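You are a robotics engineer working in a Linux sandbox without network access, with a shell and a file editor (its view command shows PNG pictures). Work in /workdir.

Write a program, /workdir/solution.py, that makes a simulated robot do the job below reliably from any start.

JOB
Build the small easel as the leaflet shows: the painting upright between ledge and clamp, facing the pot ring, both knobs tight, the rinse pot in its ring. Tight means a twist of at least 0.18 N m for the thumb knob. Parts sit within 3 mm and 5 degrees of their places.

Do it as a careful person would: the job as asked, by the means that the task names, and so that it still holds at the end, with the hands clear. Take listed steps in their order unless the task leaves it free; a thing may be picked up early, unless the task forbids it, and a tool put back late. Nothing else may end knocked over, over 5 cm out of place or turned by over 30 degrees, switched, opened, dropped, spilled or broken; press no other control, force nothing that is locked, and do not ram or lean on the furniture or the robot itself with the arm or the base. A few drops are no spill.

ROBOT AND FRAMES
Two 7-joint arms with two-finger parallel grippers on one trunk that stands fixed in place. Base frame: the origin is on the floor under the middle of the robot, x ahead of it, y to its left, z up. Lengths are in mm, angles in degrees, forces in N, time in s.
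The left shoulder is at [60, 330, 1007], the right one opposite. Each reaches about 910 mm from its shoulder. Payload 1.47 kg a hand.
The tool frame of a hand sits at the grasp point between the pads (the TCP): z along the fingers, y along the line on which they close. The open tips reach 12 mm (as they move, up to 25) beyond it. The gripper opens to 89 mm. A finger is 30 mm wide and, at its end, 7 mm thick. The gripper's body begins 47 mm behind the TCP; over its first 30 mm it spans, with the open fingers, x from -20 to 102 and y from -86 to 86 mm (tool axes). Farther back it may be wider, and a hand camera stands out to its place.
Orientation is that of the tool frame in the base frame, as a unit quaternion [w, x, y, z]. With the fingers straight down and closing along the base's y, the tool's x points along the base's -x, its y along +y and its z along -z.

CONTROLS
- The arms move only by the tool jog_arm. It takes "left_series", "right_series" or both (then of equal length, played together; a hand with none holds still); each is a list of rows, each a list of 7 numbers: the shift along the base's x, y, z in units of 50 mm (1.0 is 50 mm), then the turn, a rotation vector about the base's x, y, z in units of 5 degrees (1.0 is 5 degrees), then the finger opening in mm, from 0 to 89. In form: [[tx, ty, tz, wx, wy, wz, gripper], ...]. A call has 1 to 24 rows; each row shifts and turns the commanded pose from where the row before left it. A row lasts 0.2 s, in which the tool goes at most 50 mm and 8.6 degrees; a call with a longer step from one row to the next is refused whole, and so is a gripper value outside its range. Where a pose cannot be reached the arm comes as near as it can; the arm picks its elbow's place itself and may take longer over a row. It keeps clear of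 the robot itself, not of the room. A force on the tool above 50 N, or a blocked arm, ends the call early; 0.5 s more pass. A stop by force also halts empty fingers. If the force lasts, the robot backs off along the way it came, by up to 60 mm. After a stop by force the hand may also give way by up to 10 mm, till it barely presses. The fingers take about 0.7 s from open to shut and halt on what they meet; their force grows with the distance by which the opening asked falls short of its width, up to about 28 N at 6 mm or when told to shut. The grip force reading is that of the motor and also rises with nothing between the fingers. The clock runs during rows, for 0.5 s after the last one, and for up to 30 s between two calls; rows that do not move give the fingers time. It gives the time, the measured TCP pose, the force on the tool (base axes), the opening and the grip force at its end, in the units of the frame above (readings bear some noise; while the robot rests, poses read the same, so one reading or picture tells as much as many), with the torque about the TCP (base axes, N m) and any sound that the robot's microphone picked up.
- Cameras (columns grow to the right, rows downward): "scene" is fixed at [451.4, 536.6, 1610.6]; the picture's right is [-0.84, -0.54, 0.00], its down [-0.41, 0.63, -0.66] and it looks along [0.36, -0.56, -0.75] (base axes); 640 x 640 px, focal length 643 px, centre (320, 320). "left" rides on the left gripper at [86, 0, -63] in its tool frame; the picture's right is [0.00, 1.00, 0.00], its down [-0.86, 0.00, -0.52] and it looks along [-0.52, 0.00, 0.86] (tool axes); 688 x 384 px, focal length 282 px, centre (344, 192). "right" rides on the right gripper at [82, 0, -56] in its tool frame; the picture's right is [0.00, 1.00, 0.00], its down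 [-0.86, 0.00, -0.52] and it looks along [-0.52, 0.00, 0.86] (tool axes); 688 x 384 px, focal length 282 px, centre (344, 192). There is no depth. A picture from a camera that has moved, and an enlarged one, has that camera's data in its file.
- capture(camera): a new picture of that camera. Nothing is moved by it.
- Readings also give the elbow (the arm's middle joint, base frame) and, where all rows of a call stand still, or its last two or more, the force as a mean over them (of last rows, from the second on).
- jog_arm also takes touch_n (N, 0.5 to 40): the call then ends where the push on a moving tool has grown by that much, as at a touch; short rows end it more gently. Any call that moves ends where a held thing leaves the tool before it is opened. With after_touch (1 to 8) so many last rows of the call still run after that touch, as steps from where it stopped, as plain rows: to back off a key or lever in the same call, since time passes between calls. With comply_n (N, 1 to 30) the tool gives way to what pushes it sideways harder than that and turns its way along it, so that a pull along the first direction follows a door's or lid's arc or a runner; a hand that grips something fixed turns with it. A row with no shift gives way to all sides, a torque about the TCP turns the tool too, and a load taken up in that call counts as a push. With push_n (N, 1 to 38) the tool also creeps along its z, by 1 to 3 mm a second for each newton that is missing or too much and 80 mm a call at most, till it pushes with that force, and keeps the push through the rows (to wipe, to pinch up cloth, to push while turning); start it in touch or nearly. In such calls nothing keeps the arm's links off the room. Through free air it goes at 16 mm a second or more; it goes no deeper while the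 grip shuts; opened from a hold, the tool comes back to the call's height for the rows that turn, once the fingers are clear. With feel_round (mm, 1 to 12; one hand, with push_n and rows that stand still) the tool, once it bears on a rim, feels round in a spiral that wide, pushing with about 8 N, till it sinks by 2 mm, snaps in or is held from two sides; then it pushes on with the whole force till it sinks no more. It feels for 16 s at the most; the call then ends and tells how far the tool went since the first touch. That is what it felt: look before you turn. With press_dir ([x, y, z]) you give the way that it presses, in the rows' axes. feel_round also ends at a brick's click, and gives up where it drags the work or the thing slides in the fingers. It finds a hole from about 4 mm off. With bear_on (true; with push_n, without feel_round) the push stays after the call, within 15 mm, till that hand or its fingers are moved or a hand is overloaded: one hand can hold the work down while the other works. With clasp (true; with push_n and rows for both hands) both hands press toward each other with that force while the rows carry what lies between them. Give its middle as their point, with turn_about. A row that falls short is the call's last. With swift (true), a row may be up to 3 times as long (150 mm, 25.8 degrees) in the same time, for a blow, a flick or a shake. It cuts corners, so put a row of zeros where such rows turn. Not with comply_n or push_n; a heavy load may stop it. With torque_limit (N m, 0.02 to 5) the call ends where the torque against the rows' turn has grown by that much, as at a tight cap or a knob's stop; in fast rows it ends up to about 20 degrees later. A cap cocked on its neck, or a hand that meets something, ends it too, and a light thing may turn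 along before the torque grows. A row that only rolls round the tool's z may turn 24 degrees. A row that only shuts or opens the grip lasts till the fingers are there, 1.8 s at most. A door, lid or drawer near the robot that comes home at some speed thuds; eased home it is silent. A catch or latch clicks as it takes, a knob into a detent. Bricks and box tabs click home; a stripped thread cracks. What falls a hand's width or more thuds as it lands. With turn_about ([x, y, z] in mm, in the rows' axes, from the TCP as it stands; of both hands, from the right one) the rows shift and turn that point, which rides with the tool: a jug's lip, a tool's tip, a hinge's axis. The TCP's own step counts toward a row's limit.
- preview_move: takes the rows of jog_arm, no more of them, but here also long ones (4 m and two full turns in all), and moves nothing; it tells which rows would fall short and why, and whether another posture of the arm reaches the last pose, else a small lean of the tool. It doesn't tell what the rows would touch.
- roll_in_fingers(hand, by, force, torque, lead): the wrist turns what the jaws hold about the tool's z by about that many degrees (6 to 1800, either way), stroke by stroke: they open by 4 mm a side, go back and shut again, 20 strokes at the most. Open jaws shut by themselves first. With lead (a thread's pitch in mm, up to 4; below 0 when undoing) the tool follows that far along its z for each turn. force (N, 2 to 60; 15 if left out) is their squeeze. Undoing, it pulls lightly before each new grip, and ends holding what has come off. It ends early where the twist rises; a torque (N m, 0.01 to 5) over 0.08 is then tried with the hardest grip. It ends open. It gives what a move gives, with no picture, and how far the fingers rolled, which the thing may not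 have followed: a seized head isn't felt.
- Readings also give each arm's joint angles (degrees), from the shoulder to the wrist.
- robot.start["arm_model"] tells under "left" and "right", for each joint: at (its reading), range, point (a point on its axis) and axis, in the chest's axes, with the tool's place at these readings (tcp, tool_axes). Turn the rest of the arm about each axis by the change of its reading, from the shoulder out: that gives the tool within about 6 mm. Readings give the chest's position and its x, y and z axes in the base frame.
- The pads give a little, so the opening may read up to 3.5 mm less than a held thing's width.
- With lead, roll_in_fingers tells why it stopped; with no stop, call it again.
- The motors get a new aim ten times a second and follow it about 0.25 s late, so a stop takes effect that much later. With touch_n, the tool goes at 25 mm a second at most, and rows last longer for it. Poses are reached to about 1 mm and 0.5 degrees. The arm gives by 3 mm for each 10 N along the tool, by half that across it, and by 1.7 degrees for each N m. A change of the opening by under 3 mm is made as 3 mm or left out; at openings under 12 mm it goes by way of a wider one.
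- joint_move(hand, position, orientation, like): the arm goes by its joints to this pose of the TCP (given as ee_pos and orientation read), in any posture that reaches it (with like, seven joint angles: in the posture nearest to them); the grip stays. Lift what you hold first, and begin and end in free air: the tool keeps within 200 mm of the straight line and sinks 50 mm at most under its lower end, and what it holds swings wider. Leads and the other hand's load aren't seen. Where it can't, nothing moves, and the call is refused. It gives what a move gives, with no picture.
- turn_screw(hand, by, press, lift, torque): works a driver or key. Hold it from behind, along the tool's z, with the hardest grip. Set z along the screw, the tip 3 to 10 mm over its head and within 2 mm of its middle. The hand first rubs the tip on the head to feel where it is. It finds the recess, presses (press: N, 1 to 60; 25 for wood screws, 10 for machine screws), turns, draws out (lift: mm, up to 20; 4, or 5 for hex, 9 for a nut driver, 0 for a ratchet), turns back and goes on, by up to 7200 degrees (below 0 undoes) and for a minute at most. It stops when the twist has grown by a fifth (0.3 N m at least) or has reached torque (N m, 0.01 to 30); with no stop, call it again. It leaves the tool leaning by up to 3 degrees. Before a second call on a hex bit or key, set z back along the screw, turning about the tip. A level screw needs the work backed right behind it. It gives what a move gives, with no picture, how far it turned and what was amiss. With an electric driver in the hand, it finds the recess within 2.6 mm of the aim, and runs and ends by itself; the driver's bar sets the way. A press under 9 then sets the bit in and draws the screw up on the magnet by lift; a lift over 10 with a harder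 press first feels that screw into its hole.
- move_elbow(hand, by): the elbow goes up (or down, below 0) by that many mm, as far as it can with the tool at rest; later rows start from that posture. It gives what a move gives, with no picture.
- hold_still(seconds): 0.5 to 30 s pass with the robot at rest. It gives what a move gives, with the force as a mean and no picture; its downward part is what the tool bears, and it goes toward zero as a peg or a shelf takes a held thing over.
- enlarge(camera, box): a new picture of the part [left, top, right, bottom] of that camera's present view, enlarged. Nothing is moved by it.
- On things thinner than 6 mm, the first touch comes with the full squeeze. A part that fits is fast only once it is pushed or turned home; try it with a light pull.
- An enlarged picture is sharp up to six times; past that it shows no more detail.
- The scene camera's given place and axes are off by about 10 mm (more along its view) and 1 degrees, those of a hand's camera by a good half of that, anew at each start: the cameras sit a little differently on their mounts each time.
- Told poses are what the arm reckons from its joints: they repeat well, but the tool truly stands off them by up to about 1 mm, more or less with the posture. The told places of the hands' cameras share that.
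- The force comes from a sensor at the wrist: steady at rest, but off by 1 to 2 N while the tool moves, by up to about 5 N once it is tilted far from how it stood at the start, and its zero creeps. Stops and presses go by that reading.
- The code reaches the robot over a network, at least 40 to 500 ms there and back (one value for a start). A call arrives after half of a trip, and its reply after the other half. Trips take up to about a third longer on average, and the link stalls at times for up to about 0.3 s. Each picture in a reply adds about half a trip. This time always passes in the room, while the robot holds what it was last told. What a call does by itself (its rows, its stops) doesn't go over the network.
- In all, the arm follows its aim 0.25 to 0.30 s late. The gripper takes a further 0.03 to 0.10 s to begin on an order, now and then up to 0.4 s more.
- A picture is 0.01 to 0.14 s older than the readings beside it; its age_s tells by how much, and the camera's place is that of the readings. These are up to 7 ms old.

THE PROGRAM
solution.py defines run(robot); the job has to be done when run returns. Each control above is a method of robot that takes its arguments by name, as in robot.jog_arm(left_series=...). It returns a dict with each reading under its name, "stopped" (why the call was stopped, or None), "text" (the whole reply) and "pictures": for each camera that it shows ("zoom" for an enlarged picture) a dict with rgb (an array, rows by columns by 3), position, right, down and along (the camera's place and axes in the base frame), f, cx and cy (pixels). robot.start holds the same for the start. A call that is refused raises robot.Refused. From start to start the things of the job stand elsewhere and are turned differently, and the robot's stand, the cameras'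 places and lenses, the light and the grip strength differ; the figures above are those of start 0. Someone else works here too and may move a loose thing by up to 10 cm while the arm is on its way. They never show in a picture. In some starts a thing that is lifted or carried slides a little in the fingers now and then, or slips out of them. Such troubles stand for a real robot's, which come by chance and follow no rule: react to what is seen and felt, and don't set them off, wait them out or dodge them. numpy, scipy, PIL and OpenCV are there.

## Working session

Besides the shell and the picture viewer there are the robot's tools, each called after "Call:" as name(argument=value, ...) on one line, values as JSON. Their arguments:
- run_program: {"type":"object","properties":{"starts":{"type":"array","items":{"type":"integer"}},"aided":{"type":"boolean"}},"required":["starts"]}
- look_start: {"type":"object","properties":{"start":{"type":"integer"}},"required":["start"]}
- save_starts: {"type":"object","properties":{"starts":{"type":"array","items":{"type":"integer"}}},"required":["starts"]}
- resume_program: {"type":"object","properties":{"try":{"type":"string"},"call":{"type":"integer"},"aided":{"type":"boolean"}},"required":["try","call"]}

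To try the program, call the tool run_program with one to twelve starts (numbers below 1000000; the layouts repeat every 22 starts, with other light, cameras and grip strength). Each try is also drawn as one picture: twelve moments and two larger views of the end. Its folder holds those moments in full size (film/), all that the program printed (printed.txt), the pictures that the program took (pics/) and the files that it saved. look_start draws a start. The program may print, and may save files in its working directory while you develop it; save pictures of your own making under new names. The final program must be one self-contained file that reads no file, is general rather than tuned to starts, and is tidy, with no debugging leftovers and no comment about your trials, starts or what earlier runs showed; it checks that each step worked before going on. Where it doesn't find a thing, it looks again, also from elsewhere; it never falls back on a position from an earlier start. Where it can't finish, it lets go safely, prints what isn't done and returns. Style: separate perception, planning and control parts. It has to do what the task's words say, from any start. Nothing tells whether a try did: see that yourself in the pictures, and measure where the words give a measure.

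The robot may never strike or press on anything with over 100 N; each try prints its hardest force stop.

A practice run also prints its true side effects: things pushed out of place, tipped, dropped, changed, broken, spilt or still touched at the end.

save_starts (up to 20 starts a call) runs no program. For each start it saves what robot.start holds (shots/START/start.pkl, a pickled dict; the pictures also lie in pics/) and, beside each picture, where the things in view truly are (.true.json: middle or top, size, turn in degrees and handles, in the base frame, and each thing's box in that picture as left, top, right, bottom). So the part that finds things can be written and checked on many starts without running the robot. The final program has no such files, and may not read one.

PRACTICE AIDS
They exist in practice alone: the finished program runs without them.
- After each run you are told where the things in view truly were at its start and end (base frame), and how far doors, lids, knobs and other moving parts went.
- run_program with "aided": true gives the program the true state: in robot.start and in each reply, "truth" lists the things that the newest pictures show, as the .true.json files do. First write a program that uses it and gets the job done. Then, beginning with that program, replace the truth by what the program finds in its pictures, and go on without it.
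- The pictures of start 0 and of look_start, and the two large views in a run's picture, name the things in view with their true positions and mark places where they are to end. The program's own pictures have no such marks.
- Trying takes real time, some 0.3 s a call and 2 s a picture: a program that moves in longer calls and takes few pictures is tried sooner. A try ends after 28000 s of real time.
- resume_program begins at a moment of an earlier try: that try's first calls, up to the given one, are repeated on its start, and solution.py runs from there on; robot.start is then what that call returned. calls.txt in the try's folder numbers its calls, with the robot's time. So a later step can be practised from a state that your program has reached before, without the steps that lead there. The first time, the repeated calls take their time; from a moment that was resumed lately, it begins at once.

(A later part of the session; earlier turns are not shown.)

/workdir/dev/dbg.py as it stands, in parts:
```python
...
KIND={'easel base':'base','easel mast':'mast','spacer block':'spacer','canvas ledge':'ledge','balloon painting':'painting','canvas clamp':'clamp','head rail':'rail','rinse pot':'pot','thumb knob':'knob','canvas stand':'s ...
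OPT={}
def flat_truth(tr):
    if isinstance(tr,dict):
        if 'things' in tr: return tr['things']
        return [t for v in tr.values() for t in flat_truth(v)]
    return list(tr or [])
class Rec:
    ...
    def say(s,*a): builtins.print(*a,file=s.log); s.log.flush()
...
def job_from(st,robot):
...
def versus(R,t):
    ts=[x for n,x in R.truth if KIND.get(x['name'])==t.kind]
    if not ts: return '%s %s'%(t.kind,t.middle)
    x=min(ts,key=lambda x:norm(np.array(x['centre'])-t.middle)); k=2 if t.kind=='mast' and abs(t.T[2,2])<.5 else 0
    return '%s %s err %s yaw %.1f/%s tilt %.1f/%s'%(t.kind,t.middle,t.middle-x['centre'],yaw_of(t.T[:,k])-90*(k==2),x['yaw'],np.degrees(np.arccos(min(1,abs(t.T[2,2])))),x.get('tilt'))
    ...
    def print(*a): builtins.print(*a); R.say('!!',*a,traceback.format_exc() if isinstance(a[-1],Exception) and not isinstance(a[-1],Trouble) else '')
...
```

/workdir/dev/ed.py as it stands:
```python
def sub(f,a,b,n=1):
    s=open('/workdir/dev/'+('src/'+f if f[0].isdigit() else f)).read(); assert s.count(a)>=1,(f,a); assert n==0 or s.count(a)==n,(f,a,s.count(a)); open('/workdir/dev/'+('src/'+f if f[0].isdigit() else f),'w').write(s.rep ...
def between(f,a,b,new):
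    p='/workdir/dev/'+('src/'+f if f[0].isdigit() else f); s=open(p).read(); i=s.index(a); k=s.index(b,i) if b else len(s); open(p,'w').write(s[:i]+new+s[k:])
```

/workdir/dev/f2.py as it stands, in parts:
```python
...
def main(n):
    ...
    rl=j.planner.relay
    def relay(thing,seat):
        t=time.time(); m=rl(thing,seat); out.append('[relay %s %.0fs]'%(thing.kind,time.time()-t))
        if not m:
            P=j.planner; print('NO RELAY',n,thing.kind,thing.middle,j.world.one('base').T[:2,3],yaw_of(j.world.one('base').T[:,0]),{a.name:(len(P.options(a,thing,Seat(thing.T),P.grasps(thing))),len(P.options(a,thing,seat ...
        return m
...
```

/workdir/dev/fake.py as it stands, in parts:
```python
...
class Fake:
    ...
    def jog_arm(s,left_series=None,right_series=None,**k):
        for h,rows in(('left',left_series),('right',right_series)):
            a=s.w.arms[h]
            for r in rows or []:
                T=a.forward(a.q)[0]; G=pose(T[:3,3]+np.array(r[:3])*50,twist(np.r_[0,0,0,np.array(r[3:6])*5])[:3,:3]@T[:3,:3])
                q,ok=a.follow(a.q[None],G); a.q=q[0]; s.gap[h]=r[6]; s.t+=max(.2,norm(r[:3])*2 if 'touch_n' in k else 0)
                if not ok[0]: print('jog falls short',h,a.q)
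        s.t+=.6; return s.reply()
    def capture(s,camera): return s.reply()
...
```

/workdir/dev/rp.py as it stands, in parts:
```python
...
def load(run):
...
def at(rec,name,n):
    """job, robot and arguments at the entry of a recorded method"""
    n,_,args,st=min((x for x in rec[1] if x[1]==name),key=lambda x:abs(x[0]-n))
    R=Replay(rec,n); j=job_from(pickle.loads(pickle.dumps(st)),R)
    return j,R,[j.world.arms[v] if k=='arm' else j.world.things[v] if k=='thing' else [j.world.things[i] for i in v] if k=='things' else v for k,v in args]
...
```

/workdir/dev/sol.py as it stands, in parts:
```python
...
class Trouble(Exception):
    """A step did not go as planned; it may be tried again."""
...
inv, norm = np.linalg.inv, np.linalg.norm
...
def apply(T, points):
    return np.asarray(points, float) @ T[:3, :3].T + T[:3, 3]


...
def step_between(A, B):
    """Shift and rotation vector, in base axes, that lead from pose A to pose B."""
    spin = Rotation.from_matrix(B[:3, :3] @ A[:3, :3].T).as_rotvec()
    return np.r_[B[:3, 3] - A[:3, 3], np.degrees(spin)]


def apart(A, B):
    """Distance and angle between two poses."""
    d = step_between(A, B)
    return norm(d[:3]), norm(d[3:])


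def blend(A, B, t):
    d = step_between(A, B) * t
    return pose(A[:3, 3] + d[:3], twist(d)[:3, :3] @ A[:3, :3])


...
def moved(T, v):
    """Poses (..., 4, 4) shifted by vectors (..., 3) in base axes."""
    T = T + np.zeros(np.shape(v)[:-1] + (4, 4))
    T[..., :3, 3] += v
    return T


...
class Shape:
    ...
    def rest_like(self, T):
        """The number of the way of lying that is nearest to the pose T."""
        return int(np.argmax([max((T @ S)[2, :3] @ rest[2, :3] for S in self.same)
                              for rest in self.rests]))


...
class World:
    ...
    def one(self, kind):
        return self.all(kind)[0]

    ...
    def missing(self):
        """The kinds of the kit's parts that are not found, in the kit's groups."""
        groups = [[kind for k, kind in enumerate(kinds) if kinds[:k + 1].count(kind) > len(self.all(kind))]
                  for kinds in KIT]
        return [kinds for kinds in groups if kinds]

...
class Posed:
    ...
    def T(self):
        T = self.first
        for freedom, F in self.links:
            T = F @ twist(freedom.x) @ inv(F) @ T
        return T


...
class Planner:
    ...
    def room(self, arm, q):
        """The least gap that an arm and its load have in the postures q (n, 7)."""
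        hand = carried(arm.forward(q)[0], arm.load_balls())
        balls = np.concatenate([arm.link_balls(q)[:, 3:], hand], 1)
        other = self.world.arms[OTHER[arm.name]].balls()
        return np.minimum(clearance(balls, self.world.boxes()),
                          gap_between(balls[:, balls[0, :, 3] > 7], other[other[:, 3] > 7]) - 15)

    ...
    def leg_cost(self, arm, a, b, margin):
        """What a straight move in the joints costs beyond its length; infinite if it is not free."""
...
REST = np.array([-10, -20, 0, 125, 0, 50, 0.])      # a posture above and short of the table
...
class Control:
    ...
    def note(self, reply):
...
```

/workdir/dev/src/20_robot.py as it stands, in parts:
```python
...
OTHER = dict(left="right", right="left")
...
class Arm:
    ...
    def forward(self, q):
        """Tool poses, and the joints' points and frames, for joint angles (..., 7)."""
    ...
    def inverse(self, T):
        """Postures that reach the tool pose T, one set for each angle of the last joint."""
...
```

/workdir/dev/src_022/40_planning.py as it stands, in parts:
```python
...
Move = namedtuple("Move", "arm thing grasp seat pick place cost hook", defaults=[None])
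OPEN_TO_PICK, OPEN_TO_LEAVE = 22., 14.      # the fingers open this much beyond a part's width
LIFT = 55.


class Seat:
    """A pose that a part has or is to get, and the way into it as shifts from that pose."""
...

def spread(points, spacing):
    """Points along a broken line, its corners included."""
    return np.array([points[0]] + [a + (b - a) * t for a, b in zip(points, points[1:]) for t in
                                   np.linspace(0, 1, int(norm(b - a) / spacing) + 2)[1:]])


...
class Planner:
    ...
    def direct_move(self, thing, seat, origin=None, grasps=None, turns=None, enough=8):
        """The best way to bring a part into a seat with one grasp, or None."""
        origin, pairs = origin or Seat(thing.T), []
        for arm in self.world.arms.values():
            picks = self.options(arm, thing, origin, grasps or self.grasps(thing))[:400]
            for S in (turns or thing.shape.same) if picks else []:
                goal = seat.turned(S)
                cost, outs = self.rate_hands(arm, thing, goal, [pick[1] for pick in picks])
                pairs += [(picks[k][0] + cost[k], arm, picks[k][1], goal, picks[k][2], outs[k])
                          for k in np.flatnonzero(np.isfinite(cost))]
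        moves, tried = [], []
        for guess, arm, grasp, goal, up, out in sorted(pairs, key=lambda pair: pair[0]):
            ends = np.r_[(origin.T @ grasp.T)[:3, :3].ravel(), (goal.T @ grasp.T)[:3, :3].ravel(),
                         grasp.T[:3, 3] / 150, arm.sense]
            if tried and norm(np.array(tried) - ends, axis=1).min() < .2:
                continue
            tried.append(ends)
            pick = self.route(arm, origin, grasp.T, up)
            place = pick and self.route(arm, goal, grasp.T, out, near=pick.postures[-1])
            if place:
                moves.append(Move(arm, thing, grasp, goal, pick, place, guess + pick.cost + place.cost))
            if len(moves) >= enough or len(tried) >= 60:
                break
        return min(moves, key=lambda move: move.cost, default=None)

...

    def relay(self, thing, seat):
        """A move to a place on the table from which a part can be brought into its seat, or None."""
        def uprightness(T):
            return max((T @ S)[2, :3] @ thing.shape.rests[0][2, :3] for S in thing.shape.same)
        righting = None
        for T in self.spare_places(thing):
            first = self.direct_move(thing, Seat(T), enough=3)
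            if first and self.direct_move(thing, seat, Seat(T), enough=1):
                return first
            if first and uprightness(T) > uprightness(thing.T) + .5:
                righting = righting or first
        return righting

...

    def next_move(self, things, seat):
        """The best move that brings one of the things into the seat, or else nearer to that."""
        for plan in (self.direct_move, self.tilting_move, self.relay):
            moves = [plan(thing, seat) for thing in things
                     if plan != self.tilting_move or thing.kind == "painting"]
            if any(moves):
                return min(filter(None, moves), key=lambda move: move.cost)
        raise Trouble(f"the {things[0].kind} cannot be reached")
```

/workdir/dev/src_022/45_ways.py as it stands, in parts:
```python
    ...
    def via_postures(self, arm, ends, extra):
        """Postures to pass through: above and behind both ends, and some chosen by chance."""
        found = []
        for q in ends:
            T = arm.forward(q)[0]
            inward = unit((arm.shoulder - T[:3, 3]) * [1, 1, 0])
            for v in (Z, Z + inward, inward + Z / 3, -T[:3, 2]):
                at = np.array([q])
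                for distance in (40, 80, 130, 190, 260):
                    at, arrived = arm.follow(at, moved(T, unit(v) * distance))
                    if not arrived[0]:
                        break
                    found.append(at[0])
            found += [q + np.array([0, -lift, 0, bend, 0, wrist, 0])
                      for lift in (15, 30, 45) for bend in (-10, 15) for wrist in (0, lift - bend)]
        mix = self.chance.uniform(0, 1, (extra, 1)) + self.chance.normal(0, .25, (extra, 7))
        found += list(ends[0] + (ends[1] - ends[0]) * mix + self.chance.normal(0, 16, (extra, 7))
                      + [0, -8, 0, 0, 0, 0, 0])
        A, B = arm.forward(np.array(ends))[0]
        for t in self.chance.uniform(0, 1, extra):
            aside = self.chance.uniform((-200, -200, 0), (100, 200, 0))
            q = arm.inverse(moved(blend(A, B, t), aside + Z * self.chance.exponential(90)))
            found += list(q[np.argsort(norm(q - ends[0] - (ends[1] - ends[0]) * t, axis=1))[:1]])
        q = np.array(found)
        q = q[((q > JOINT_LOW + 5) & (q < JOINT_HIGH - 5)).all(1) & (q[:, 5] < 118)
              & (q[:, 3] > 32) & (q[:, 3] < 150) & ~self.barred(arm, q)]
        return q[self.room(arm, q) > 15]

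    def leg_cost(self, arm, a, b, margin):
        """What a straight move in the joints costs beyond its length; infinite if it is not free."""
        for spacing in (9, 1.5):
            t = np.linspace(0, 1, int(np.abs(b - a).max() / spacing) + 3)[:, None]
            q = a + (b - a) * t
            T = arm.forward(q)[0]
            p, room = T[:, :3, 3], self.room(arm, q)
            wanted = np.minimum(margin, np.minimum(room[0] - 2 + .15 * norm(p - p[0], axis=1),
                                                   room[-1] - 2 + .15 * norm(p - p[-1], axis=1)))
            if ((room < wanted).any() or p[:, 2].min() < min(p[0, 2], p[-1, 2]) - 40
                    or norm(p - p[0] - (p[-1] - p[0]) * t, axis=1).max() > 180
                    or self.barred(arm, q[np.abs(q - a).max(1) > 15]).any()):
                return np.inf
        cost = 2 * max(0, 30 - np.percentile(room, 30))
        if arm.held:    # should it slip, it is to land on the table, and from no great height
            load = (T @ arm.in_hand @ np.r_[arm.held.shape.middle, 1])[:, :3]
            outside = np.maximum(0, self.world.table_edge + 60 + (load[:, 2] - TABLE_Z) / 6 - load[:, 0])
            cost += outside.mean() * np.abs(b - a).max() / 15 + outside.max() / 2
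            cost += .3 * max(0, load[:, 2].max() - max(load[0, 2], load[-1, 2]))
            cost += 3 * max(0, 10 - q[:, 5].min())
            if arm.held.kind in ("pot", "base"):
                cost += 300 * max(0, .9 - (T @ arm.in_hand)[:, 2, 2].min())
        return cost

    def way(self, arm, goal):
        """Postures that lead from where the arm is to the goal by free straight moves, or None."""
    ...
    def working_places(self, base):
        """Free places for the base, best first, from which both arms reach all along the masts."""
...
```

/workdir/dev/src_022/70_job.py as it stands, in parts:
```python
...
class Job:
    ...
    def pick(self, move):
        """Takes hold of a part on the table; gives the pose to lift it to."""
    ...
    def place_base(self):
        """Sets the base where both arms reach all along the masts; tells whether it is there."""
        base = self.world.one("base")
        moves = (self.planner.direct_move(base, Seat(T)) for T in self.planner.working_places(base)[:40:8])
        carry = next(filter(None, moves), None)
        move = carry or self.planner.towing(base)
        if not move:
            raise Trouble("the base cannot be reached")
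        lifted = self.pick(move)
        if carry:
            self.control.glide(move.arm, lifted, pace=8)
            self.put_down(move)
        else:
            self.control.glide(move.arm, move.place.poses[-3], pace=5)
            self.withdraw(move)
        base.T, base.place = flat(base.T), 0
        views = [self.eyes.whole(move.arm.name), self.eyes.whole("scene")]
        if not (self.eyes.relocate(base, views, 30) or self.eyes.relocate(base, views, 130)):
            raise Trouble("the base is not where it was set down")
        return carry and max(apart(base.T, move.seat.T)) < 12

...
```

```bash
cd /workdir/dev; export OMP_NUM_THREADS=1 OPENBLAS_NUM_THREADS=1
cat > /tmp/e.py <<'EOF'
from ed import *
sub('45_ways.py','''        for t in self.chance.uniform(0, 1, extra):
            aside = self.chance.uniform((-200, -200, 0), (100, 200, 0))
            q = arm.inverse(moved(blend(A, B, t), aside + Z * self.chance.exponential(90)))
''','''        marks = [(t, Z * lift) for t in (.2, .35, .5, .65, .8) for lift in (10, 50, 110, 190)]
        marks += [(t, self.chance.uniform((-200, -200, 0), (100, 200, 0)) + Z * self.chance.exponential(90))
                  for t in self.chance.uniform(0, 1, extra)]
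        for t, aside in marks:
            q = arm.inverse(moved(blend(A, B, t), aside))
''')
sub('45_ways.py','above and behind both ends, and some chosen by chance','round both ends, along the tool\'s straight line, and by chance')
sub('45_ways.py','cost += .3 * max(0, load','cost += .5 * max(0, load')
EOF
PYTHONPATH=. python3 /tmp/e.py; ./build.sh dbg.py
cat > t27.py <<'EOF'
# replan the carried ways of a run
from rp import *
for run in sys.argv[1:]:
    rec=load(run); calls,states,_=rec
    for n,name,a,st in states:
        if name!='between_fingers': continue
        j=job_from(pickle.loads(pickle.dumps(st)),None); W=j.world; h=a[0][1]; arm=W.arms[h]; th=W.things[a[1][1]]
        arm.held,arm.in_hand=th,inv(arm.T)@th.T; m=n+2; goal=None
        while calls[m][0]!='joint_move': m+=1
        j.control.note(calls[m-1][2]); old=0
        while calls[m][0]=='joint_move': goal=np.array(calls[m][1]['like']); m+=1; old+=1
        if calls[m-1][1]['hand']!=h: continue
        t=time.time(); w=j.planner.way(arm,goal)
        if w is None: print(run,th.kind,'NONE'); continue
        Q=np.vstack([arm.q,w]); T=np.concatenate([arm.forward(a+(b-a)*np.linspace(0,1,20)[:,None])[0] for a,b in zip(Q,Q[1:])])@arm.in_hand; P=(T@np.r_[th.shape.middle,1])[:,:3]
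        print(run,th.kind,h[0],'legs',old,'->',len(w),'len %.0f minx %.0f maxz %.0f tilt %.0f minJ6 %.0f %.1fs'%(np.abs(np.diff(Q,axis=0)).max(1).sum(),P[:,0].min(),P[:,2].max(),np.degrees(np.arccos(T[:,2,2].min())),Q[:,5].min(),time.time()-t))
EOF
python3 t27.py 022_start42 022_start43 022_start26
```

```text
2567 ../solution.py
022_start42 base l legs 4 -> 3 len 193 minx 605 maxz 993 tilt 61 minJ6 36 6.8s
022_start42 mast r legs 3 -> 2 len 135 minx 632 maxz 990 tilt 95 minJ6 52 0.1s
022_start42 mast l legs 3 -> 3 len 263 minx 535 maxz 1024 tilt 103 minJ6 66 0.8s
022_start42 spacer l legs 2 -> 2 len 44 minx 566 maxz 1052 tilt 11 minJ6 43 0.1s
022_start42 spacer l legs 2 -> 2 len 70 minx 530 maxz 1062 tilt 11 minJ6 36 0.3s
022_start42 ledge l legs 2 -> 2 len 54 minx 587 maxz 1088 tilt 25 minJ6 18 0.2s
022_start42 painting r legs 2 -> 1 len 77 minx 611 maxz 947 tilt 39 minJ6 43 0.1s
022_start42 clamp r legs 2 -> 2 len 52 minx 587 maxz 1074 tilt 11 minJ6 56 0.2s
022_start42 rail r legs 2 -> 2 len 55 minx 582 maxz 1070 tilt 11 minJ6 48 0.2s
022_start42 knob l legs 2 -> 2 len 34 minx 637 maxz 1049 tilt 11 minJ6 57 0.2s
022_start42 knob l legs 2 -> 2 len 45 minx 530 maxz 1072 tilt 11 minJ6 66 0.2s
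022_start42 pot l legs 1 -> 1 len 42 minx 532 maxz 823 tilt 0 minJ6 40 0.1s
022_start42 pot r legs 3 -> 3 len 141 minx 531 maxz 1229 tilt 55 minJ6 58 0.7s
022_start43 base NONE
022_start43 mast l legs 3 -> 2 len 135 minx 594 maxz 990 tilt 91 minJ6 55 0.1s
022_start43 mast r legs 2 -> 2 len 138 minx 533 maxz 997 tilt 91 minJ6 51 0.2s
022_start43 spacer l legs 2 -> 2 len 60 minx 624 maxz 1091 tilt 11 minJ6 39 0.1s
022_start43 spacer r legs 2 -> 2 len 71 minx 524 maxz 1059 tilt 11 minJ6 32 0.3s
022_start43 ledge l legs 2 -> 2 len 68 minx 580 maxz 1087 tilt 25 minJ6 7 0.2s
022_start43 painting r legs 1 -> 1 len 75 minx 605 maxz 934 tilt 21 minJ6 62 0.1s
022_start43 clamp r legs 2 -> 2 len 54 minx 583 maxz 1074 tilt 11 minJ6 46 0.1s
022_start43 rail r legs 2 -> 2 len 60 minx 578 maxz 1071 tilt 11 minJ6 44 0.2s
022_start43 knob l legs 2 -> 2 len 42 minx 629 maxz 1048 tilt 11 minJ6 53 0.1s
022_start43 knob l legs 2 -> 2 len 44 minx 526 maxz 1070 tilt 11 minJ6 62 0.2s
022_start43 pot l legs 1 -> 1 len 43 minx 552 maxz 824 tilt 1 minJ6 39 0.1s
022_start43 pot r legs 4 -> 3 len 162 minx 553 maxz 1093 tilt 34 minJ6 60 0.4s
022_start26 base r legs 1 -> 1 len 82 minx 605 maxz 824 tilt 6 minJ6 73 0.1s
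022_start26 mast r legs 3 -> 2 len 128 minx 639 maxz 991 tilt 94 minJ6 59 0.1s
022_start26 mast l legs 4 -> 3 len 255 minx 536 maxz 1026 tilt 99 minJ6 61 0.7s
022_start26 spacer l legs 2 -> 2 len 56 minx 542 maxz 1079 tilt 11 minJ6 45 0.1s
022_start26 spacer l legs 4 -> 2 len 111 minx 527 maxz 1061 tilt 11 minJ6 34 0.3s
022_start26 ledge l legs 2 -> 2 len 74 minx 582 maxz 1103 tilt 17 minJ6 14 0.3s
022_start26 painting r legs 1 -> 1 len 48 minx 609 maxz 949 tilt 43 minJ6 34 0.1s
022_start26 clamp r legs 2 -> 3 len 42 minx 583 maxz 1074 tilt 11 minJ6 60 0.2s
022_start26 rail r legs 2 -> 2 len 59 minx 581 maxz 1108 tilt 11 minJ6 47 0.2s
022_start26 knob l legs 2 -> 2 len 45 minx 633 maxz 1049 tilt 11 minJ6 50 0.1s
022_start26 knob l legs 2 -> 2 len 54 minx 530 maxz 1047 tilt 11 minJ6 72 0.2s
022_start26 pot l legs 1 -> 1 len 40 minx 552 maxz 821 tilt 1 minJ6 41 0.1s
022_start26 pot r legs 4 -> 3 len 146 minx 552 maxz 1259 tilt 58 minJ6 57 0.8s
```

```bash
cd /workdir/dev; export OMP_NUM_THREADS=1 OPENBLAS_NUM_THREADS=1
cat > t28.py <<'EOF'
from rp import *
run,kind,idx=sys.argv[1],sys.argv[2],int(sys.argv[3])
rec=load(run); calls,states,_=rec
n,name,a,st=[x for x in states if x[1]=='between_fingers' and x[3]['things'][x[2][1][1]][0]==kind][idx]
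j=job_from(pickle.loads(pickle.dumps(st)),None); W=j.world; h=a[0][1]; arm=W.arms[h]; th=W.things[a[1][1]]
arm.held,arm.in_hand=th,inv(arm.T)@th.T; m=n+2
while calls[m][0]!='joint_move': m+=1
j.control.note(calls[m-1][2])
while calls[m][0]=='joint_move': goal=np.array(calls[m][1]['like']); m+=1
A,B=arm.forward(np.array([arm.q,goal]))[0]; print(arm.q,goal,step_between(A,B),A[:3,2],B[:3,2]); P=j.planner; prev=arm.q
for t in np.linspace(0,1,11):
    q=arm.inverse(moved(blend(A,B,t),Z*10)); 
    if not len(q): print(t,'none'); continue
    q=q[norm(q-arm.q-(goal-arm.q)*t,axis=1).argmin()]
    print('%.1f'%t,q,P.room(arm,q[None]),P.leg_cost(arm,prev,q,22)); prev=q
EOF
python3 t28.py 022_start43 base 0;python3 t28.py 022_start42 base 0; python3 t28.py 022_start26 pot 1
```

```text
[17.9 60.9  7.2 54.8 45.4 56.7 99.2] [ 46.   33.4   4.2  99.9 -67.7  46.9 -52.5] [-152.5  -10.4    0.1   -0.3    0.2  107.1] [-0.  -0.7 -0.7] [ 0.7  0.2 -0.7]
0.0 [ 17.8  60.1   7.4  54.8  44.9  57.3 100. ] [46.6] 0.0
0.1 [ 21.1  49.7   5.3  73.2  53.7  42.8 100. ] [35.6] 0.7743723305626986
0.2 [ 23.3  43.5   7.   84.8  59.5  29.1 102.5] [38.6] 0.4582002610825384
0.3 [ 23.1  40.   12.7  92.6  62.   14.6 107.5] [36.] 0.0
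0.4 [ 30.2  37.9   9.4  96.2  71.8   4.3 110. ] [39.6] 17.309130715570888
0.5 [ 37.3  37.4   6.3  98.1  76.5  -5.8 117.5] [56.3] 47.37549686813449
0.6 [ 38.7  35.3 -10.5  99.4 -85.1  -2.4 -75. ] [10.7] inf
0.7 [ 42.7  32.2  -9.2 103.  -82.5   9.5 -67.5] [0.8] 93.54497772475557
0.8 [ 42.9  30.6  -3.2 104.4 -78.3  23.  -62.5] [4.9] 60.044962182668456
0.9 [ 40.9  30.8   5.2 103.2 -74.5  37.  -57.5] [15.] 45.85410036465606
1.0 [ 51.8  32.3  -2.9 100.3 -63.2  44.7 -55. ] [19.9] 21.26351806295537
[ 18.5  51.8   6.3  68.1  39.7  54.1 101.8] [ 44.3  31.6   1.4 101.9 -59.1  36.1 -65. ] [-116.   -33.7    1.5   -0.4   -0.   101.2] [-0.  -0.6 -0.8] [ 0.6  0.1 -0.8]
0.0 [ 18.5  51.    6.2  67.9  39.4  54.9 102.5] [55.7] 0.0
0.1 [ 19.6  44.3   7.5  80.5  42.5  42.5 107.5] [51.5] 0.17411499085045534
0.2 [ 23.8  39.5   5.5  89.4  47.8  32.  112.5] [49.2] 0.011927096970055118
0.3 [ 27.4  36.2   5.2  96.1  50.3  21.7 120. ] [49.1] 0.0
0.4 [ 36.6  34.2  -1.5 100.4  55.5  14.1 127.5] [50.8] 0.0
0.5 [ 46.5  33.6  -8.8 103.8  56.    7.6 140. ] [55.2] 7.220950685518574
0.6 [  13.    34.5   20.6  104.7  -63.7    8.1 -110. ] [63.1] inf
0.7 [ 22.6  31.6  13.  105.3 -67.9  13.  -92.5] [63.4] 5.775060767613013
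0.8 [ 35.1  29.8   2.9 105.8 -63.8  18.2 -82.5] [63.6] 0.0
0.9 [ 37.   29.8   5.5 104.3 -63.8  28.6 -72.5] [62.] 0.0
1.0 [ 47.9  30.5  -2.8 102.2 -55.5  35.3 -67.5] [55.7] 0.0
[ 59.9  47.  -28.2  74.1   8.2  71.5 -58.8] [18.1 46.8 -9.1 70.4 23.4 67.  72.5] [ 137.  -178.6    0.     0.2   -0.1 -164.5] [ 0.  -0.3 -1. ] [-0.1  0.2 -1. ]
0.0 [ 61.6  47.1 -31.1  73.4  10.1  72.9 -60. ] [40.3] 3.3115620372042454
0.1 [ 53.4  48.4 -24.4  67.8   8.   77.9 -45. ] [0.3] 41.304173131440535
0.2 [ 49.   51.1 -24.   62.4  11.1  82.6 -32.5] [-8.] inf
0.3 [ 44.8  53.5 -24.1  57.9  14.7  86.3 -20. ] [-25.4] 91.1078001896614
0.4 [ 37.4  54.  -17.1  55.1  13.   87.6  -5. ] [-40.2] inf
0.5 [ 34.   54.6 -17.4  54.   16.7  88.1   7.5] [-42.3] 142.16877873483782
0.6 [ 31.   54.2 -17.5  54.9  20.1  86.8  20. ] [-37.2] inf
0.7 [24.3 52.1 -9.6 57.8 17.  82.8 35. ] [-18.7] 124.04682209494749
0.8 [21.8 50.2 -9.3 61.5 19.4 78.6 47.5] [-16.2] inf
0.9 [19.8 48.2 -9.3 65.7 21.6 73.7 60. ] [3.8] 80.02852338573655
1.0 [ 18.8  46.3 -10.2  69.8  24.   68.4  72.5] [26.9] 39.38216340012683
```

```bash
cd /workdir/dev; export OMP_NUM_THREADS=1 OPENBLAS_NUM_THREADS=1
cat > /tmp/e.py <<'EOF'
from ed import *
sub('40_planning.py','''                moves.append(Move(arm, thing, grasp, goal, pick, place, guess + pick.cost + place.cost))
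''','''                halfway = arm.forward((pick.postures[-1] + place.postures[0]) / 2)[0]
                swerve = apart(halfway, blend(pick.poses[-1], place.poses[0], .5))[1]
                cost = guess + pick.cost + place.cost + (swerve / (15 if thing.kind in LEVEL else 70)) ** 2
                moves.append(Move(arm, thing, grasp, goal, pick, place, cost))
''')
sub('40_planning.py','''LIFT = 55.
''','''LIFT = 55.
LEVEL = ("base", "pot")     # these are carried level
''')
sub('45_ways.py','arm.held.kind in ("pot", "base")','arm.held.kind in LEVEL')
sub('70_job.py','''        moves = (self.planner.direct_move(base, Seat(T)) for T in self.planner.working_places(base)[:40:8])
''','''        moves = (self.planner.direct_move(base, Seat(T), enough=30)
                 for T in self.planner.working_places(base)[:40:8])
''')
EOF
PYTHONPATH=. python3 /tmp/e.py; ./build.sh dbg.py
cat > t29.py <<'EOF'
from rp import *
for run in sys.argv[1:]:
    rec=load(run); j,R,a=at(rec,'place_base',0); P=j.planner; W=j.world; base=W.one('base')
    for T in P.working_places(base)[:40:8]:
        t=time.time(); m=P.direct_move(base,Seat(T),enough=30)
        if not m: print(run,'none'); continue
        arm=m.arm; arm.q=m.pick.postures[-1]; arm.T=m.pick.poses[-1]; arm.held,arm.in_hand,arm.gap=base,inv(m.grasp.T),40
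        o=W.arms[OTHER[arm.name]]; o.q=REST; o.T=o.forward(REST)[0]
        w=P.way(arm,m.place.postures[0])
        if w is None: print(run,'NOWAY',m.cost); break
        Q=np.vstack([arm.q,w]); TT=np.concatenate([arm.forward(a+(b-a)*np.linspace(0,1,20)[:,None])[0] for a,b in zip(Q,Q[1:])])@arm.in_hand
        print(run,arm.name,'cost %.1f'%m.cost,m.pick.poses[0][:3,2],m.pick.postures[-1],m.place.postures[0],len(w),'maxz %.0f tilt %.0f'%(TT[:,2,3].max(),np.degrees(np.arccos(TT[:,2,2].min()))),'%.0fs'%(time.time()-t)); break
EOF
python3 t29.py 022_start42 022_start43 022_start26 022_start37 021_start20 021_start21 021_start23 021_start25;  (python3 f2.py 0 1 2 3 4 5 6 7 8 9 > /tmp/fa.txt 2>&1 &  python3 f2.py 10 11 12 13 14 15 16 17 18 19 > /tmp/fb.txt 2>&1; wait); cat /tmp/fa.txt /tmp/fb.txt | grep -v "is built" | cut -c1-200
```

```text
2572 ../solution.py
022_start42 right cost 2.7 [-0.2  0.4 -0.9] [14.9 57.3  0.8 51.5 23.2 79.4 92.5] [ 22.8  50.3  10.1  61.3 -12.7  93.1  15. ] 1 maxz 795 tilt 6 1s
022_start43 left cost 8.5 [-0.1 -0.6 -0.8] [ 18.9  66.4   9.2  42.8  32.3  62.7 -70. ] [ 52.8  32.6  -7.7 100.6 -51.6  37.3 115. ] 2 maxz 892 tilt 11 1s
022_start26 right cost 1.5 [-0.2  0.2 -1. ] [11.2 52.1  5.5 59.4 12.5 76.2 97.5] [ 21.   46.   10.8  68.7 -14.8  82.9  15. ] 1 maxz 795 tilt 5 1s
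022_start37 right cost 1.2 [-0.2  0.3 -1. ] [ 11.1  49.1   5.3  64.9  13.8  72.1 102.5] [ 24.3  45.    6.8  70.  -13.3  81.5  10. ] 1 maxz 795 tilt 6 1s
021_start20 right cost 2.4 [-0.2  0.4 -0.9] [15.3 57.1  0.  51.8 23.9 79.6 92.5] [ 23.8  47.7   8.4  65.7 -11.1  91.1  15. ] 1 maxz 795 tilt 5 1s
021_start21 right cost 8.3 [-0.2  0.5 -0.9] [ 4.7 69.3 17.6 33.7 14.2 85.4 95. ] [ 31.3  64.1  -5.6  37.6  -2.5 109.    5. ] 2 maxz 983 tilt 23 0s
021_start23 right cost 1.4 [-0.2  0.3 -1. ] [12.1 49.4  0.9 64.  16.7 74.  97.5] [ 22.7  48.1   8.7  65.  -16.4  82.8   5. ] 1 maxz 795 tilt 6 1s
021_start25 right cost 2.3 [-0.2  0.4 -0.9] [12.2 56.5 -0.2 53.  24.  78.9 92.5] [ 22.8  47.2   8.9  66.8 -13.7  90.2  10. ] 1 maxz 795 tilt 6 1s
0 [605. -74.] 25 bas>:l13 mas:l3 mas:r2 spa:l2 spa:l3 led:l5 pai^30:r8 cla:r1 rai:r2 kno:l1 J7=-52 kno:l1 J7=-60 [relay pot 4s] pot>:l1 pot:r3 n:l1.2 n:l1.1 n:r0.9 n:r0.9 calls 215 sim 375 real 24
1 [ 605. -116.] 30 bas>:r1 mas:l2 mas:r2 spa:l2 spa:r2 led:l5 pai^14:r4 cla:r1 rai:r2 kno:l2 J7=-60 [relay knob 1s] kno>:l2 kno:l2 J7=-70 [relay pot 4s] pot>:l1 pot:r2 n:l1.2 n:r1.0 n:r0.9 n:r0.9 call
2 [ 605. -104.] 30 bas>:l6 mas:l3 mas:r2 spa:l2 spa:r2 led:l5 pai^18:r5 cla:r1 rai:r2 kno:l2 J7=-60 kno:l1 J7=-70 [relay pot 4s] pot>:l1 pot:r2 n:l1.2 n:r1.0 n:r0.9 n:r0.9 calls 219 sim 381 real 29
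3 [ 605. -104.] 25 bas>:r2 mas:l2 mas:r2 spa:l2 spa:r2 led:l5 pai^14:r4 cla:r1 rai:r2 kno:l2 J7=-52 kno:l1 J7=-62 [relay pot 5s] pot>:l1 pot:r2 n:l1.2 n:l1.1 n:r0.9 n:r0.9 calls 218 sim 381 real 30
4 [ 605. -104.] 20 bas>:r1 mas:r2 mas:r4 spa:l2 spa:r2 led:l5 pai^26:r7 cla:r1 rai:r2 kno:l3 J7=-47 kno:l3 J7=-55 pot:r10 n:l1.5 n:l1.1 n:r0.9 n:r0.9 calls 205 sim 361 real 21
5 [605. -92.] 30 bas>:r2 mas:l2 mas:r2 spa:l2 spa:r2 led:l5 pai^10:r4 cla:r1 rai:r2 kno:l1 J7=-57 kno:l1 J7=-67 [relay pot 4s] pot>:l1 pot:r2 n:l1.2 n:r1.1 n:r0.9 n:r0.9 calls 216 sim 375 real 31
6 [605. -92.] 25 bas>:r2 mas:r3 mas:l11 spa:l2 spa:r2 led:l5 pai:r7 cla:r1 rai:r2 kno:l2 J7=-52 kno:l5 J7=-60 [relay pot 4s] pot>:l1 pot:r3 n:l1.2 n:l1.1 n:r0.9 n:r0.9 calls 219 sim 382 real 25
7 [605. -86.] 20 bas>:r1 mas:r2 mas:l4 spa:l2 spa:l2 led:l5 pai^18:r5 cla:r1 rai:r2 kno:l2 J7=-115 kno:l1 J7=-55 [relay pot 4s] pot>:l1 pot:r5 n:l1.4 n:l1.1 n:r0.9 n:r0.9 calls 215 sim 374 real 27
8 [605. -92.] 25 bas>:l6 mas:l3 mas:r2 spa:l2 spa:l2 led:l5 pai:r10 cla:r1 rai:r2 kno:l2 J7=-52 kno:l1 J7=-63 [relay pot 4s] pot>:l1 pot:r3 n:l1.2 n:l1.1 n:r0.9 n:r0.9 calls 217 sim 375 real 20
9 [605. -98.] 30 bas>:l2 mas:l2 mas:r2 spa:l2 spa:r2 led:l5 pai^14:r4 cla:r1 rai:r2 kno:l1 J7=-57 kno:l2 J7=-45 [relay pot 3s] pot>:l1 pot:r2 n:l1.2 n:r1.1 n:r0.9 n:r0.9 calls 217 sim 375 real 25
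10 [605. -86.] 20 bas>:r1 mas:r2 mas:r4 spa:l2 spa:l2 led:l5 pai:r6 cla:r1 rai:r2 kno:l2 J7=-47 kno:l1 J7=-55 [relay pot 4s] pot>:l1 pot:r2 n:l1.4 n:l1.1 n:r0.9 n:r0.9 calls 218 sim 377 real 25
11 [605. -86.] 25 bas>:l8 mas:r3 mas:l12 spa:l2 spa:r2 led:l6 pai^30:r8 cla:r1 rai:r2 kno:l2 J7=-52 kno:l1 J7=-60 [relay pot 4s] pot>:l1 pot:r3 n:l1.2 n:l1.1 n:r0.9 n:r0.9 calls 220 sim 385 real 26
12 [605. -86.] 25 bas>:r3 bas>:r1 mas:l3 mas:r2 spa:l2 spa:r2 led:l5 pai:r7 cla:r1 rai:r2 kno:l2 J7=-52 kno:l1 J7=-60 [relay pot 4s] pot>:l1 pot:r4 n:l1.2 n:l1.1 n:r0.9 n:r0.9 calls 224 sim 387 real 2
13 [595. -98.] 25 bas>:r2 mas:r2 mas:r5 spa:l3 spa:r2 led:l5 pai:r8 cla:r1 rai:r2 kno:l2 J7=-55 [relay knob 1s] kno>:l3 kno:l2 J7=-107 [relay pot 4s] pot>:l1 pot:r2 n:l1.2 n:l1.1 n:r0.9 n:r0.9 calls 2
14 [605. -98.] 25 bas>:r3 bas>:r2 mas:r2 mas:r6 spa:l2 spa:r2 led:l5 pai^22:r6 cla:r1 rai:r2 kno:l2 J7=-52 kno:l1 J7=-63 [relay pot 4s] pot>:l1 pot:r4 n:l1.2 n:l1.1 n:r0.9 n:r0.9 calls 226 sim 393 rea
NOWAY 15 right None [ -44.1   10.    12.3  126.9   75.7  107.1 -137.5] [ 47.8  75.8 -14.9  41.1 -75.7  23.9 102.5] [ 485.3 -302.8 1056.1] [0.2 1.  0.1] [732.1 217.9 839.8] [62.2 20.6] 1s
15 [605. -92.] 20 bas>:r1 mas:r2 mas:l4 spa:l2 spa:r2 led:l5 pai:r6 cla:r1 rai:r2 kno:l2 J7=-47 kno:l1 J7=-55 pot:r12 n:l1.5 n:l1.1 n:r1.6 n:r0.9 calls 207 sim 366 real 21
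16 [605. -80.] 25 bas>:r1 mas:l3 mas:r2 spa:l2 spa:l2 led:l5 pai^26:r7 cla:r1 rai:r2 kno:l2 J7=-50 kno:l1 J7=-37 [relay pot 4s] pot>:l1 pot:r4 n:l1.2 n:l1.1 n:r0.9 n:r0.9 calls 214 sim 374 real 25
17 [ 605. -110.] 25 bas>:l9 mas:l2 mas:r2 spa:l2 spa:l3 led:l5 pai^22:r6 cla:r1 rai:r2 kno:l2 J7=-55 kno:l1 J7=-65 [relay pot 4s] pot>:l1 pot:r3 n:l1.2 n:l1.1 n:r0.9 n:r0.9 calls 221 sim 384 real 25
18 [605. -80.] 25 bas>:r2 mas:l2 mas:r2 spa:l2 spa:r2 led:l5 pai^26:r7 cla:r1 rai:r2 kno:l2 J7=-52 kno:l1 J7=-60 [relay pot 4s] pot>:l1 pot:r3 n:l1.2 n:l1.1 n:r0.9 n:r0.9 calls 220 sim 386 real 24
19 [ 605. -104.] 30 bas>:r1 mas:l2 mas:r2 spa:l2 spa:r2 led:l5 pai:r12 cla:r1 rai:r2 kno:l2 J7=-60 kno:l1 J7=-70 [relay pot 4s] pot>:l1 pot:r3 n:l1.2 n:r1.1 n:r0.9 n:r0.9 calls 216 sim 378 real 21
```

```bash
cd /workdir/dev; export OMP_NUM_THREADS=1 OPENBLAS_NUM_THREADS=1
cat > /tmp/e.py <<'EOF'
from ed import *
between('40_planning.py','    def next_move(',None,'''    def next_move(self, things, seat):
        """The best move that brings one of the things into the seat, or else nearer to that."""
        def best(plan, *limit):
            return cheapest(plan(thing, seat, *limit) for thing in things)
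        move = best(self.direct_move)
        if things[0].kind == "painting":
            move = move or best(self.tilting_move)
        elif move and move.cost > AWKWARD:
            move = best(self.relay, AWKWARD - 3) or move
        move = move or best(self.relay)
        if not move:
            raise Trouble(f"the {things[0].kind} cannot be reached")
        return move
''')
sub('40_planning.py','''    def relay(self, thing, seat):
        """A move to a place on the table from which a part can be brought into its seat, or None."""
''','''    def relay(self, thing, seat, limit=np.inf):
        """A move to a place from which a part can be brought to its seat at a cost within the limit."""
''')
sub('40_planning.py','''            if first and self.direct_move(thing, seat, Seat(T), enough=1):
                return first
''','''            second = first and self.direct_move(thing, seat, Seat(T), enough=3)
            if second and max(first.cost, second.cost) < limit:
                return first
''')
sub('40_planning.py','        return min(moves, key=lambda move: move.cost, default=None)','        return cheapest(moves)',2)
sub('40_planning.py','''def spread(points''','''def cheapest(moves):
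    return min(filter(None, moves), key=lambda move: move.cost, default=None)


def spread(points''')
sub('40_planning.py','''LIFT = 55.
''','''LIFT = 55.
AWKWARD = 9.                # a move that costs more is better made in two stages
''')
sub('f2.py','''def relay(thing,seat):
        t=time.time(); m=rl(thing,seat); out.append('[relay %s %.0fs]'%(thing.kind,time.time()-t))
        if not m:''','''def relay(thing,seat,*lim):
        t=time.time(); m=rl(thing,seat,*lim); out.append('[relay %s %.0fs]'%(thing.kind,time.time()-t))
        if not m and not lim:''')
EOF
PYTHONPATH=. python3 /tmp/e.py; ./build.sh dbg.py;  (python3 f2.py 4 6  > /tmp/fa.txt 2>&1 &  python3 f2.py 11 15 > /tmp/fb.txt 2>&1; wait); cat /tmp/fa.txt /tmp/fb.txt | grep -v "is built" | cut -c1-240
cat > o_drop.py <<'EOF'
# practice only: lets go of chosen parts in mid-carry, to try the recovery
def main(j):
    R,c,W=j.control.robot,j.control,j.world
    rng=np.random.default_rng(int(abs(sum(R.start['right_ee_pos'])*10)))
    todo=list(rng.choice(['base','mast','spacer','ledge','clamp','rail','knob','pot'],5,replace=False)); R.say('#> drops',todo)
    swing=c.swing
    def drop_swing(arm,q):
        if arm.held and arm.held.kind in todo and rng.random()<.65:
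            mid=arm.q+(q-arm.q)*rng.uniform(.2,.9); p=apply(arm.forward(mid)[0]@arm.in_hand,arm.held.shape.middle)
            if p[0]>W.table_edge+60:
                todo.remove(arm.held.kind); swing(arm,mid); R.say('#> DROP',arm.held.kind,p)
                for g in(min(89,arm.held_gap+20),0): R.jog_arm(**{arm.name+'_series':[[0]*6+[g]]})
        return swing(arm,q)
    c.swing=drop_swing
    fm=j.eyes.find_missing
    def find_missing(near=None):
        m=W.missing(); old=list(W.things); fm(near)
        if m:
            for t in W.things:
                if t not in old: R.say('#> found',versus(R,t),'rest',t.shape.rest_like(t.T))
            r=R.capture(camera='scene'); R.say('#> truth',*['%s %s tilt %s;'%(t['name'],t['centre'],t.get('tilt')) for t in flat_truth(r['truth']) if any(KIND.get(t['name']) in k for k in m)])
    j.eyes.find_missing=find_missing
    j.run()
OPT['main']=main
EOF
./build.sh dbg.py o_drop.py
```

```text
2583 ../solution.py
4 [ 605. -104.] 20 bas>:r1 mas:r2 mas:r4 spa:l2 spa:r2 led:l5 pai^26:r7 cla:r1 rai:r2 kno:l3 J7=-47 kno:l3 J7=-55 [relay pot 4s] pot>:l1 pot:r4 n:l1.5 n:r1.1 n:r1.0 n:r0.9 calls 216 sim 377 real 24
6 [605. -92.] 25 bas>:r2 mas:r3 [relay mast 1s] mas>:l2 mas:l4 spa:l2 spa:r2 led:l5 pai:r7 cla:r1 rai:r2 kno:l2 J7=-52 kno:l5 J7=-60 [relay pot 4s] pot>:l1 pot:r2 n:l1.2 n:l1.1 n:r0.9 n:r0.9 calls 227 sim 395 real 23
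11 [605. -86.] 25 bas>:l8 mas:r3 [relay mast 1s] mas>:r5 mas:r2 spa:l2 spa:r2 led:l6 pai^30:r8 cla:r1 rai:r2 kno:l2 J7=-52 kno:l1 J7=-60 [relay pot 4s] pot>:l1 pot:r3 n:l1.2 n:l1.1 n:r0.9 n:r0.9 calls 231 sim 404 real 24
15 [605. -92.] 20 bas>:r1 mas:r2 mas:l4 spa:l2 spa:r2 led:l5 pai:r6 cla:r1 rai:r2 kno:l2 J7=-47 kno:l1 J7=-55 [relay pot 7s] pot>:l1 pot:r3 n:l1.4 n:l1.1 n:r0.9 n:r0.9 calls 215 sim 376 real 26
2607 ../solution.py
```

Call:
run_program(starts=[22,27,28,33], aided=true)

```text
start 22: the program ran to its end; ended at 124 s after 62 calls; force stops 0; side effects: none; picture: runs/023_start22/film.png
truly, at the start (base frame, mm): easel base middle [721.0, -96.0, 769.0], turned -83.0 degrees; easel mast middle [709.0, 83.0, 748.0], turned -94.0 degrees; spacer block middle [592.0, 213.0, 753.0], turned -94.0 degrees; easel mast middle [659.0, -267.0, 748.0], turned -91.0 degrees; spacer block middle [527.0, 209.0, 753.0], turned -88.0 degrees; canvas ledge middle [670.0, 155.0, 750.0], turned 0.0 degrees; balloon painting middle [929.0, -385.0, 813.0], turned -110.0 degrees; canvas clamp middle [645.0, -334.0, 750.0], turned 5.0 degrees; head rail middle [700.0, -462.0, 747.0], turned 2.0 degrees; rinse pot middle [741.0, 288.0, 765.0], turned -65.0 degrees; thumb knob middle [716.0, 224.0, 749.0], turned -81.0 degrees; thumb knob middle [645.0, 235.0, 749.0], turned -103.0 degrees
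truly, at the end (base frame, mm): easel base middle [688.0, -88.0, 769.0], turned -61.0 degrees; easel mast middle [709.0, 83.0, 748.0], turned -94.0 degrees; easel mast middle [659.0, -267.0, 748.0], turned -91.0 degrees; spacer block middle [527.0, 209.0, 753.0], turned -88.0 degrees; canvas ledge middle [670.0, 155.0, 750.0], turned 0.0 degrees; balloon painting middle [929.0, -385.0, 813.0], turned -110.0 degrees; canvas clamp middle [645.0, -334.0, 750.0], turned 5.0 degrees; head rail middle [700.0, -462.0, 747.0], turned 2.0 degrees; rinse pot middle [741.0, 288.0, 765.0], turned -65.0 degrees; thumb knob middle [716.0, 224.0, 749.0], turned -81.0 degrees
Trouble: the base slipped out of the left hand
Trouble: the base is not where it was
Trouble: the base is not where it was
Trouble: the base is not where it was
Trouble: the base is not where it was
Trouble: the base is not where it was
Trouble: the base is not where it was
Trouble: the base is not where it was
Not done: mast, mast, spacer, spacer, ledge, painting, clamp, rail, knob, knob, pot

start 27: the program ran to its end; ended at 259 s after 145 calls; force stops 0; side effects: none; picture: runs/023_start27/film.png
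truly, at the start (base frame, mm): easel base middle [686.0, -101.0, 769.0], turned -109.0 degrees; easel mast middle [699.0, 71.0, 748.0], turned -92.0 degrees; spacer block middle [597.0, 236.0, 753.0], turned -93.0 degrees; easel mast middle [666.0, -288.0, 748.0], turned -81.0 degrees; spacer block middle [564.0, 295.0, 753.0], turned -57.0 degrees; canvas ledge middle [647.0, 141.0, 750.0], turned 3.0 degrees; balloon painting middle [786.0, -478.0, 813.0], turned -93.0 degrees; canvas clamp middle [602.0, -359.0, 750.0], turned -2.0 degrees; head rail middle [641.0, -453.0, 747.0], turned -18.0 degrees; rinse pot middle [769.0, 274.0, 765.0], turned -60.0 degrees; thumb knob middle [655.0, 215.0, 749.0], turned -101.0 degrees; thumb knob middle [654.0, 310.0, 749.0], turned -101.0 degrees
truly, at the end (base frame, mm): easel base middle [596.0, -67.0, 769.0], turned 39.0 degrees; easel mast middle [643.0, 92.0, 748.0], turned -85.0 degrees; easel mast middle [612.0, 1.0, 889.0], turned -51.0 degrees; spacer block middle [564.0, 295.0, 753.0], turned -57.0 degrees; canvas ledge middle [647.0, 141.0, 750.0], turned 3.0 degrees; balloon painting middle [786.0, -478.0, 813.0], turned -93.0 degrees; canvas clamp middle [602.0, -359.0, 750.0], turned -2.0 degrees; head rail middle [641.0, -453.0, 747.0], turned -18.0 degrees; rinse pot middle [769.0, 274.0, 765.0], turned -60.0 degrees; thumb knob middle [655.0, 215.0, 749.0], turned -101.0 degrees; thumb knob middle [654.0, 310.0, 749.0], turned -101.0 degrees; canvas stand middle [786.0, -478.0, 760.0], turned -93.0 degrees
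Trouble: the base lies elsewhere
Trouble: the base slipped out of the right hand
Trouble: the base lies elsewhere
Trouble: the mast slipped out of the left hand
Trouble: the mast is far from where it should be
Trouble: the mast cannot be reached
Trouble: the mast cannot be reached
Trouble: the mast cannot be reached
Trouble: the mast cannot be reached
Trouble: the mast cannot be reached
Trouble: the mast cannot be reached
Trouble: the mast cannot be reached
Trouble: the mast cannot be reached
Not done: mast, spacer, spacer, ledge, painting, clamp, rail, knob, knob, pot

start 28: the program ran to its end; ended at 636 s after 434 calls; force stops 0; side effects: none; picture: runs/023_start28/film.png
truly, at the start (base frame, mm): easel base middle [662.0, -101.0, 769.0], turned -87.0 degrees; easel mast middle [728.0, 61.0, 748.0], turned -94.0 degrees; spacer block middle [629.0, 219.0, 753.0], turned -124.0 degrees; easel mast middle [656.0, -252.0, 748.0], turned -90.0 degrees; spacer block middle [542.0, 308.0, 753.0], turned -114.0 degrees; canvas ledge middle [749.0, 140.0, 750.0], turned -8.0 degrees; balloon painting middle [809.0, -478.0, 813.0], turned -69.0 degrees; canvas clamp middle [616.0, -357.0, 750.0], turned 8.0 degrees; head rail middle [624.0, -476.0, 747.0], turned 21.0 degrees; rinse pot middle [731.0, 279.0, 765.0], turned -74.0 degrees; thumb knob middle [562.0, 117.0, 749.0], turned -118.0 degrees; thumb knob middle [769.0, 214.0, 749.0], turned -87.0 degrees
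truly, at the end (base frame, mm): easel base middle [604.0, -92.0, 769.0], turned 25.0 degrees; easel mast middle [636.0, -30.0, 889.0], turned -155.0 degrees; spacer block middle [665.0, 146.0, 768.0], turned 81.0 degrees; easel mast middle [536.0, -77.0, 889.0], turned 25.0 degrees; spacer block middle [643.0, -44.0, 807.0], turned -65.0 degrees; canvas ledge middle [749.0, 140.0, 750.0], turned -8.0 degrees; balloon painting middle [809.0, -478.0, 813.0], turned -69.0 degrees; canvas clamp middle [715.0, -356.0, 750.0], turned 7.0 degrees; head rail middle [624.0, -476.0, 747.0], turned 21.0 degrees; rinse pot middle [731.0, 279.0, 765.0], turned -74.0 degrees; thumb knob middle [562.0, 117.0, 749.0], turned -118.0 degrees; thumb knob middle [769.0, 214.0, 749.0], turned -87.0 degrees; canvas stand middle [809.0, -478.0, 760.0], turned -69.0 degrees
Trouble: the base slipped out of the right hand
Trouble: the base lies elsewhere
Trouble: the mast is far from where it should be
Trouble: no room to put the mast down
Trouble: no room to put the mast down
Trouble: the mast is far from where it should be
Trouble: no room to put the mast down
Trouble: the spacer slipped out of the left hand
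Trouble: no spacer is to be seen
Trouble: no spacer is to be seen
Trouble: no spacer is to be seen
Trouble: no spacer is to be seen
Trouble: no spacer is to be seen
Trouble: no spacer is to be seen
Trouble: no spacer is to be seen
Trouble: no spacer is to be seen
Not done: spacer, ledge, painting, clamp, rail, knob, knob, pot

start 33: the program ran to its end; ended at 500 s after 228 calls; force stops 0; side effects: none; picture: runs/023_start33/film.png
truly, at the start (base frame, mm): easel base middle [729.0, -106.0, 769.0], turned -74.0 degrees; easel mast middle [733.0, 67.0, 748.0], turned -93.0 degrees; spacer block middle [527.0, 139.0, 753.0], turned -105.0 degrees; easel mast middle [671.0, -280.0, 748.0], turned -92.0 degrees; spacer block middle [617.0, 229.0, 753.0], turned -72.0 degrees; canvas ledge middle [754.0, 148.0, 750.0], turned -5.0 degrees; balloon painting middle [907.0, -341.0, 813.0], turned -129.0 degrees; canvas clamp middle [587.0, -343.0, 750.0], turned 5.0 degrees; head rail middle [745.0, -476.0, 747.0], turned -27.0 degrees; rinse pot middle [733.0, 286.0, 765.0], turned -104.0 degrees; thumb knob middle [675.0, 220.0, 749.0], turned -83.0 degrees; thumb knob middle [647.0, 304.0, 749.0], turned -119.0 degrees
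truly, at the end (base frame, mm): easel base middle [606.0, -87.0, 769.0], turned 25.0 degrees; easel mast middle [539.0, -72.0, 889.0], turned 115.0 degrees; spacer block middle [645.0, -40.0, 807.0], turned -65.0 degrees; easel mast middle [638.0, -25.0, 889.0], turned 25.0 degrees; spacer block middle [546.0, -86.0, 807.0], turned -156.0 degrees; canvas ledge middle [587.0, 55.0, 755.0], turned 13.0 degrees; balloon painting middle [907.0, -341.0, 813.0], turned -129.0 degrees; canvas clamp middle [587.0, -343.0, 750.0], turned 5.0 degrees; head rail middle [745.0, -476.0, 747.0], turned -27.0 degrees; rinse pot middle [733.0, 286.0, 765.0], turned -104.0 degrees; thumb knob middle [675.0, 220.0, 749.0], turned -83.0 degrees; thumb knob middle [647.0, 304.0, 749.0], turned -119.0 degrees
Trouble: the base slipped out of the left hand
Trouble: the mast slipped out of the left hand
Trouble: the ledge slipped out of the left hand
Trouble: the ledge cannot be reached
Trouble: the ledge cannot be reached
Trouble: the ledge cannot be reached
Trouble: the ledge cannot be reached
Trouble: the ledge cannot be reached
Trouble: the ledge cannot be reached
Trouble: the ledge cannot be reached
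Not done: ledge, painting, clamp, rail, knob, knob, pot
```

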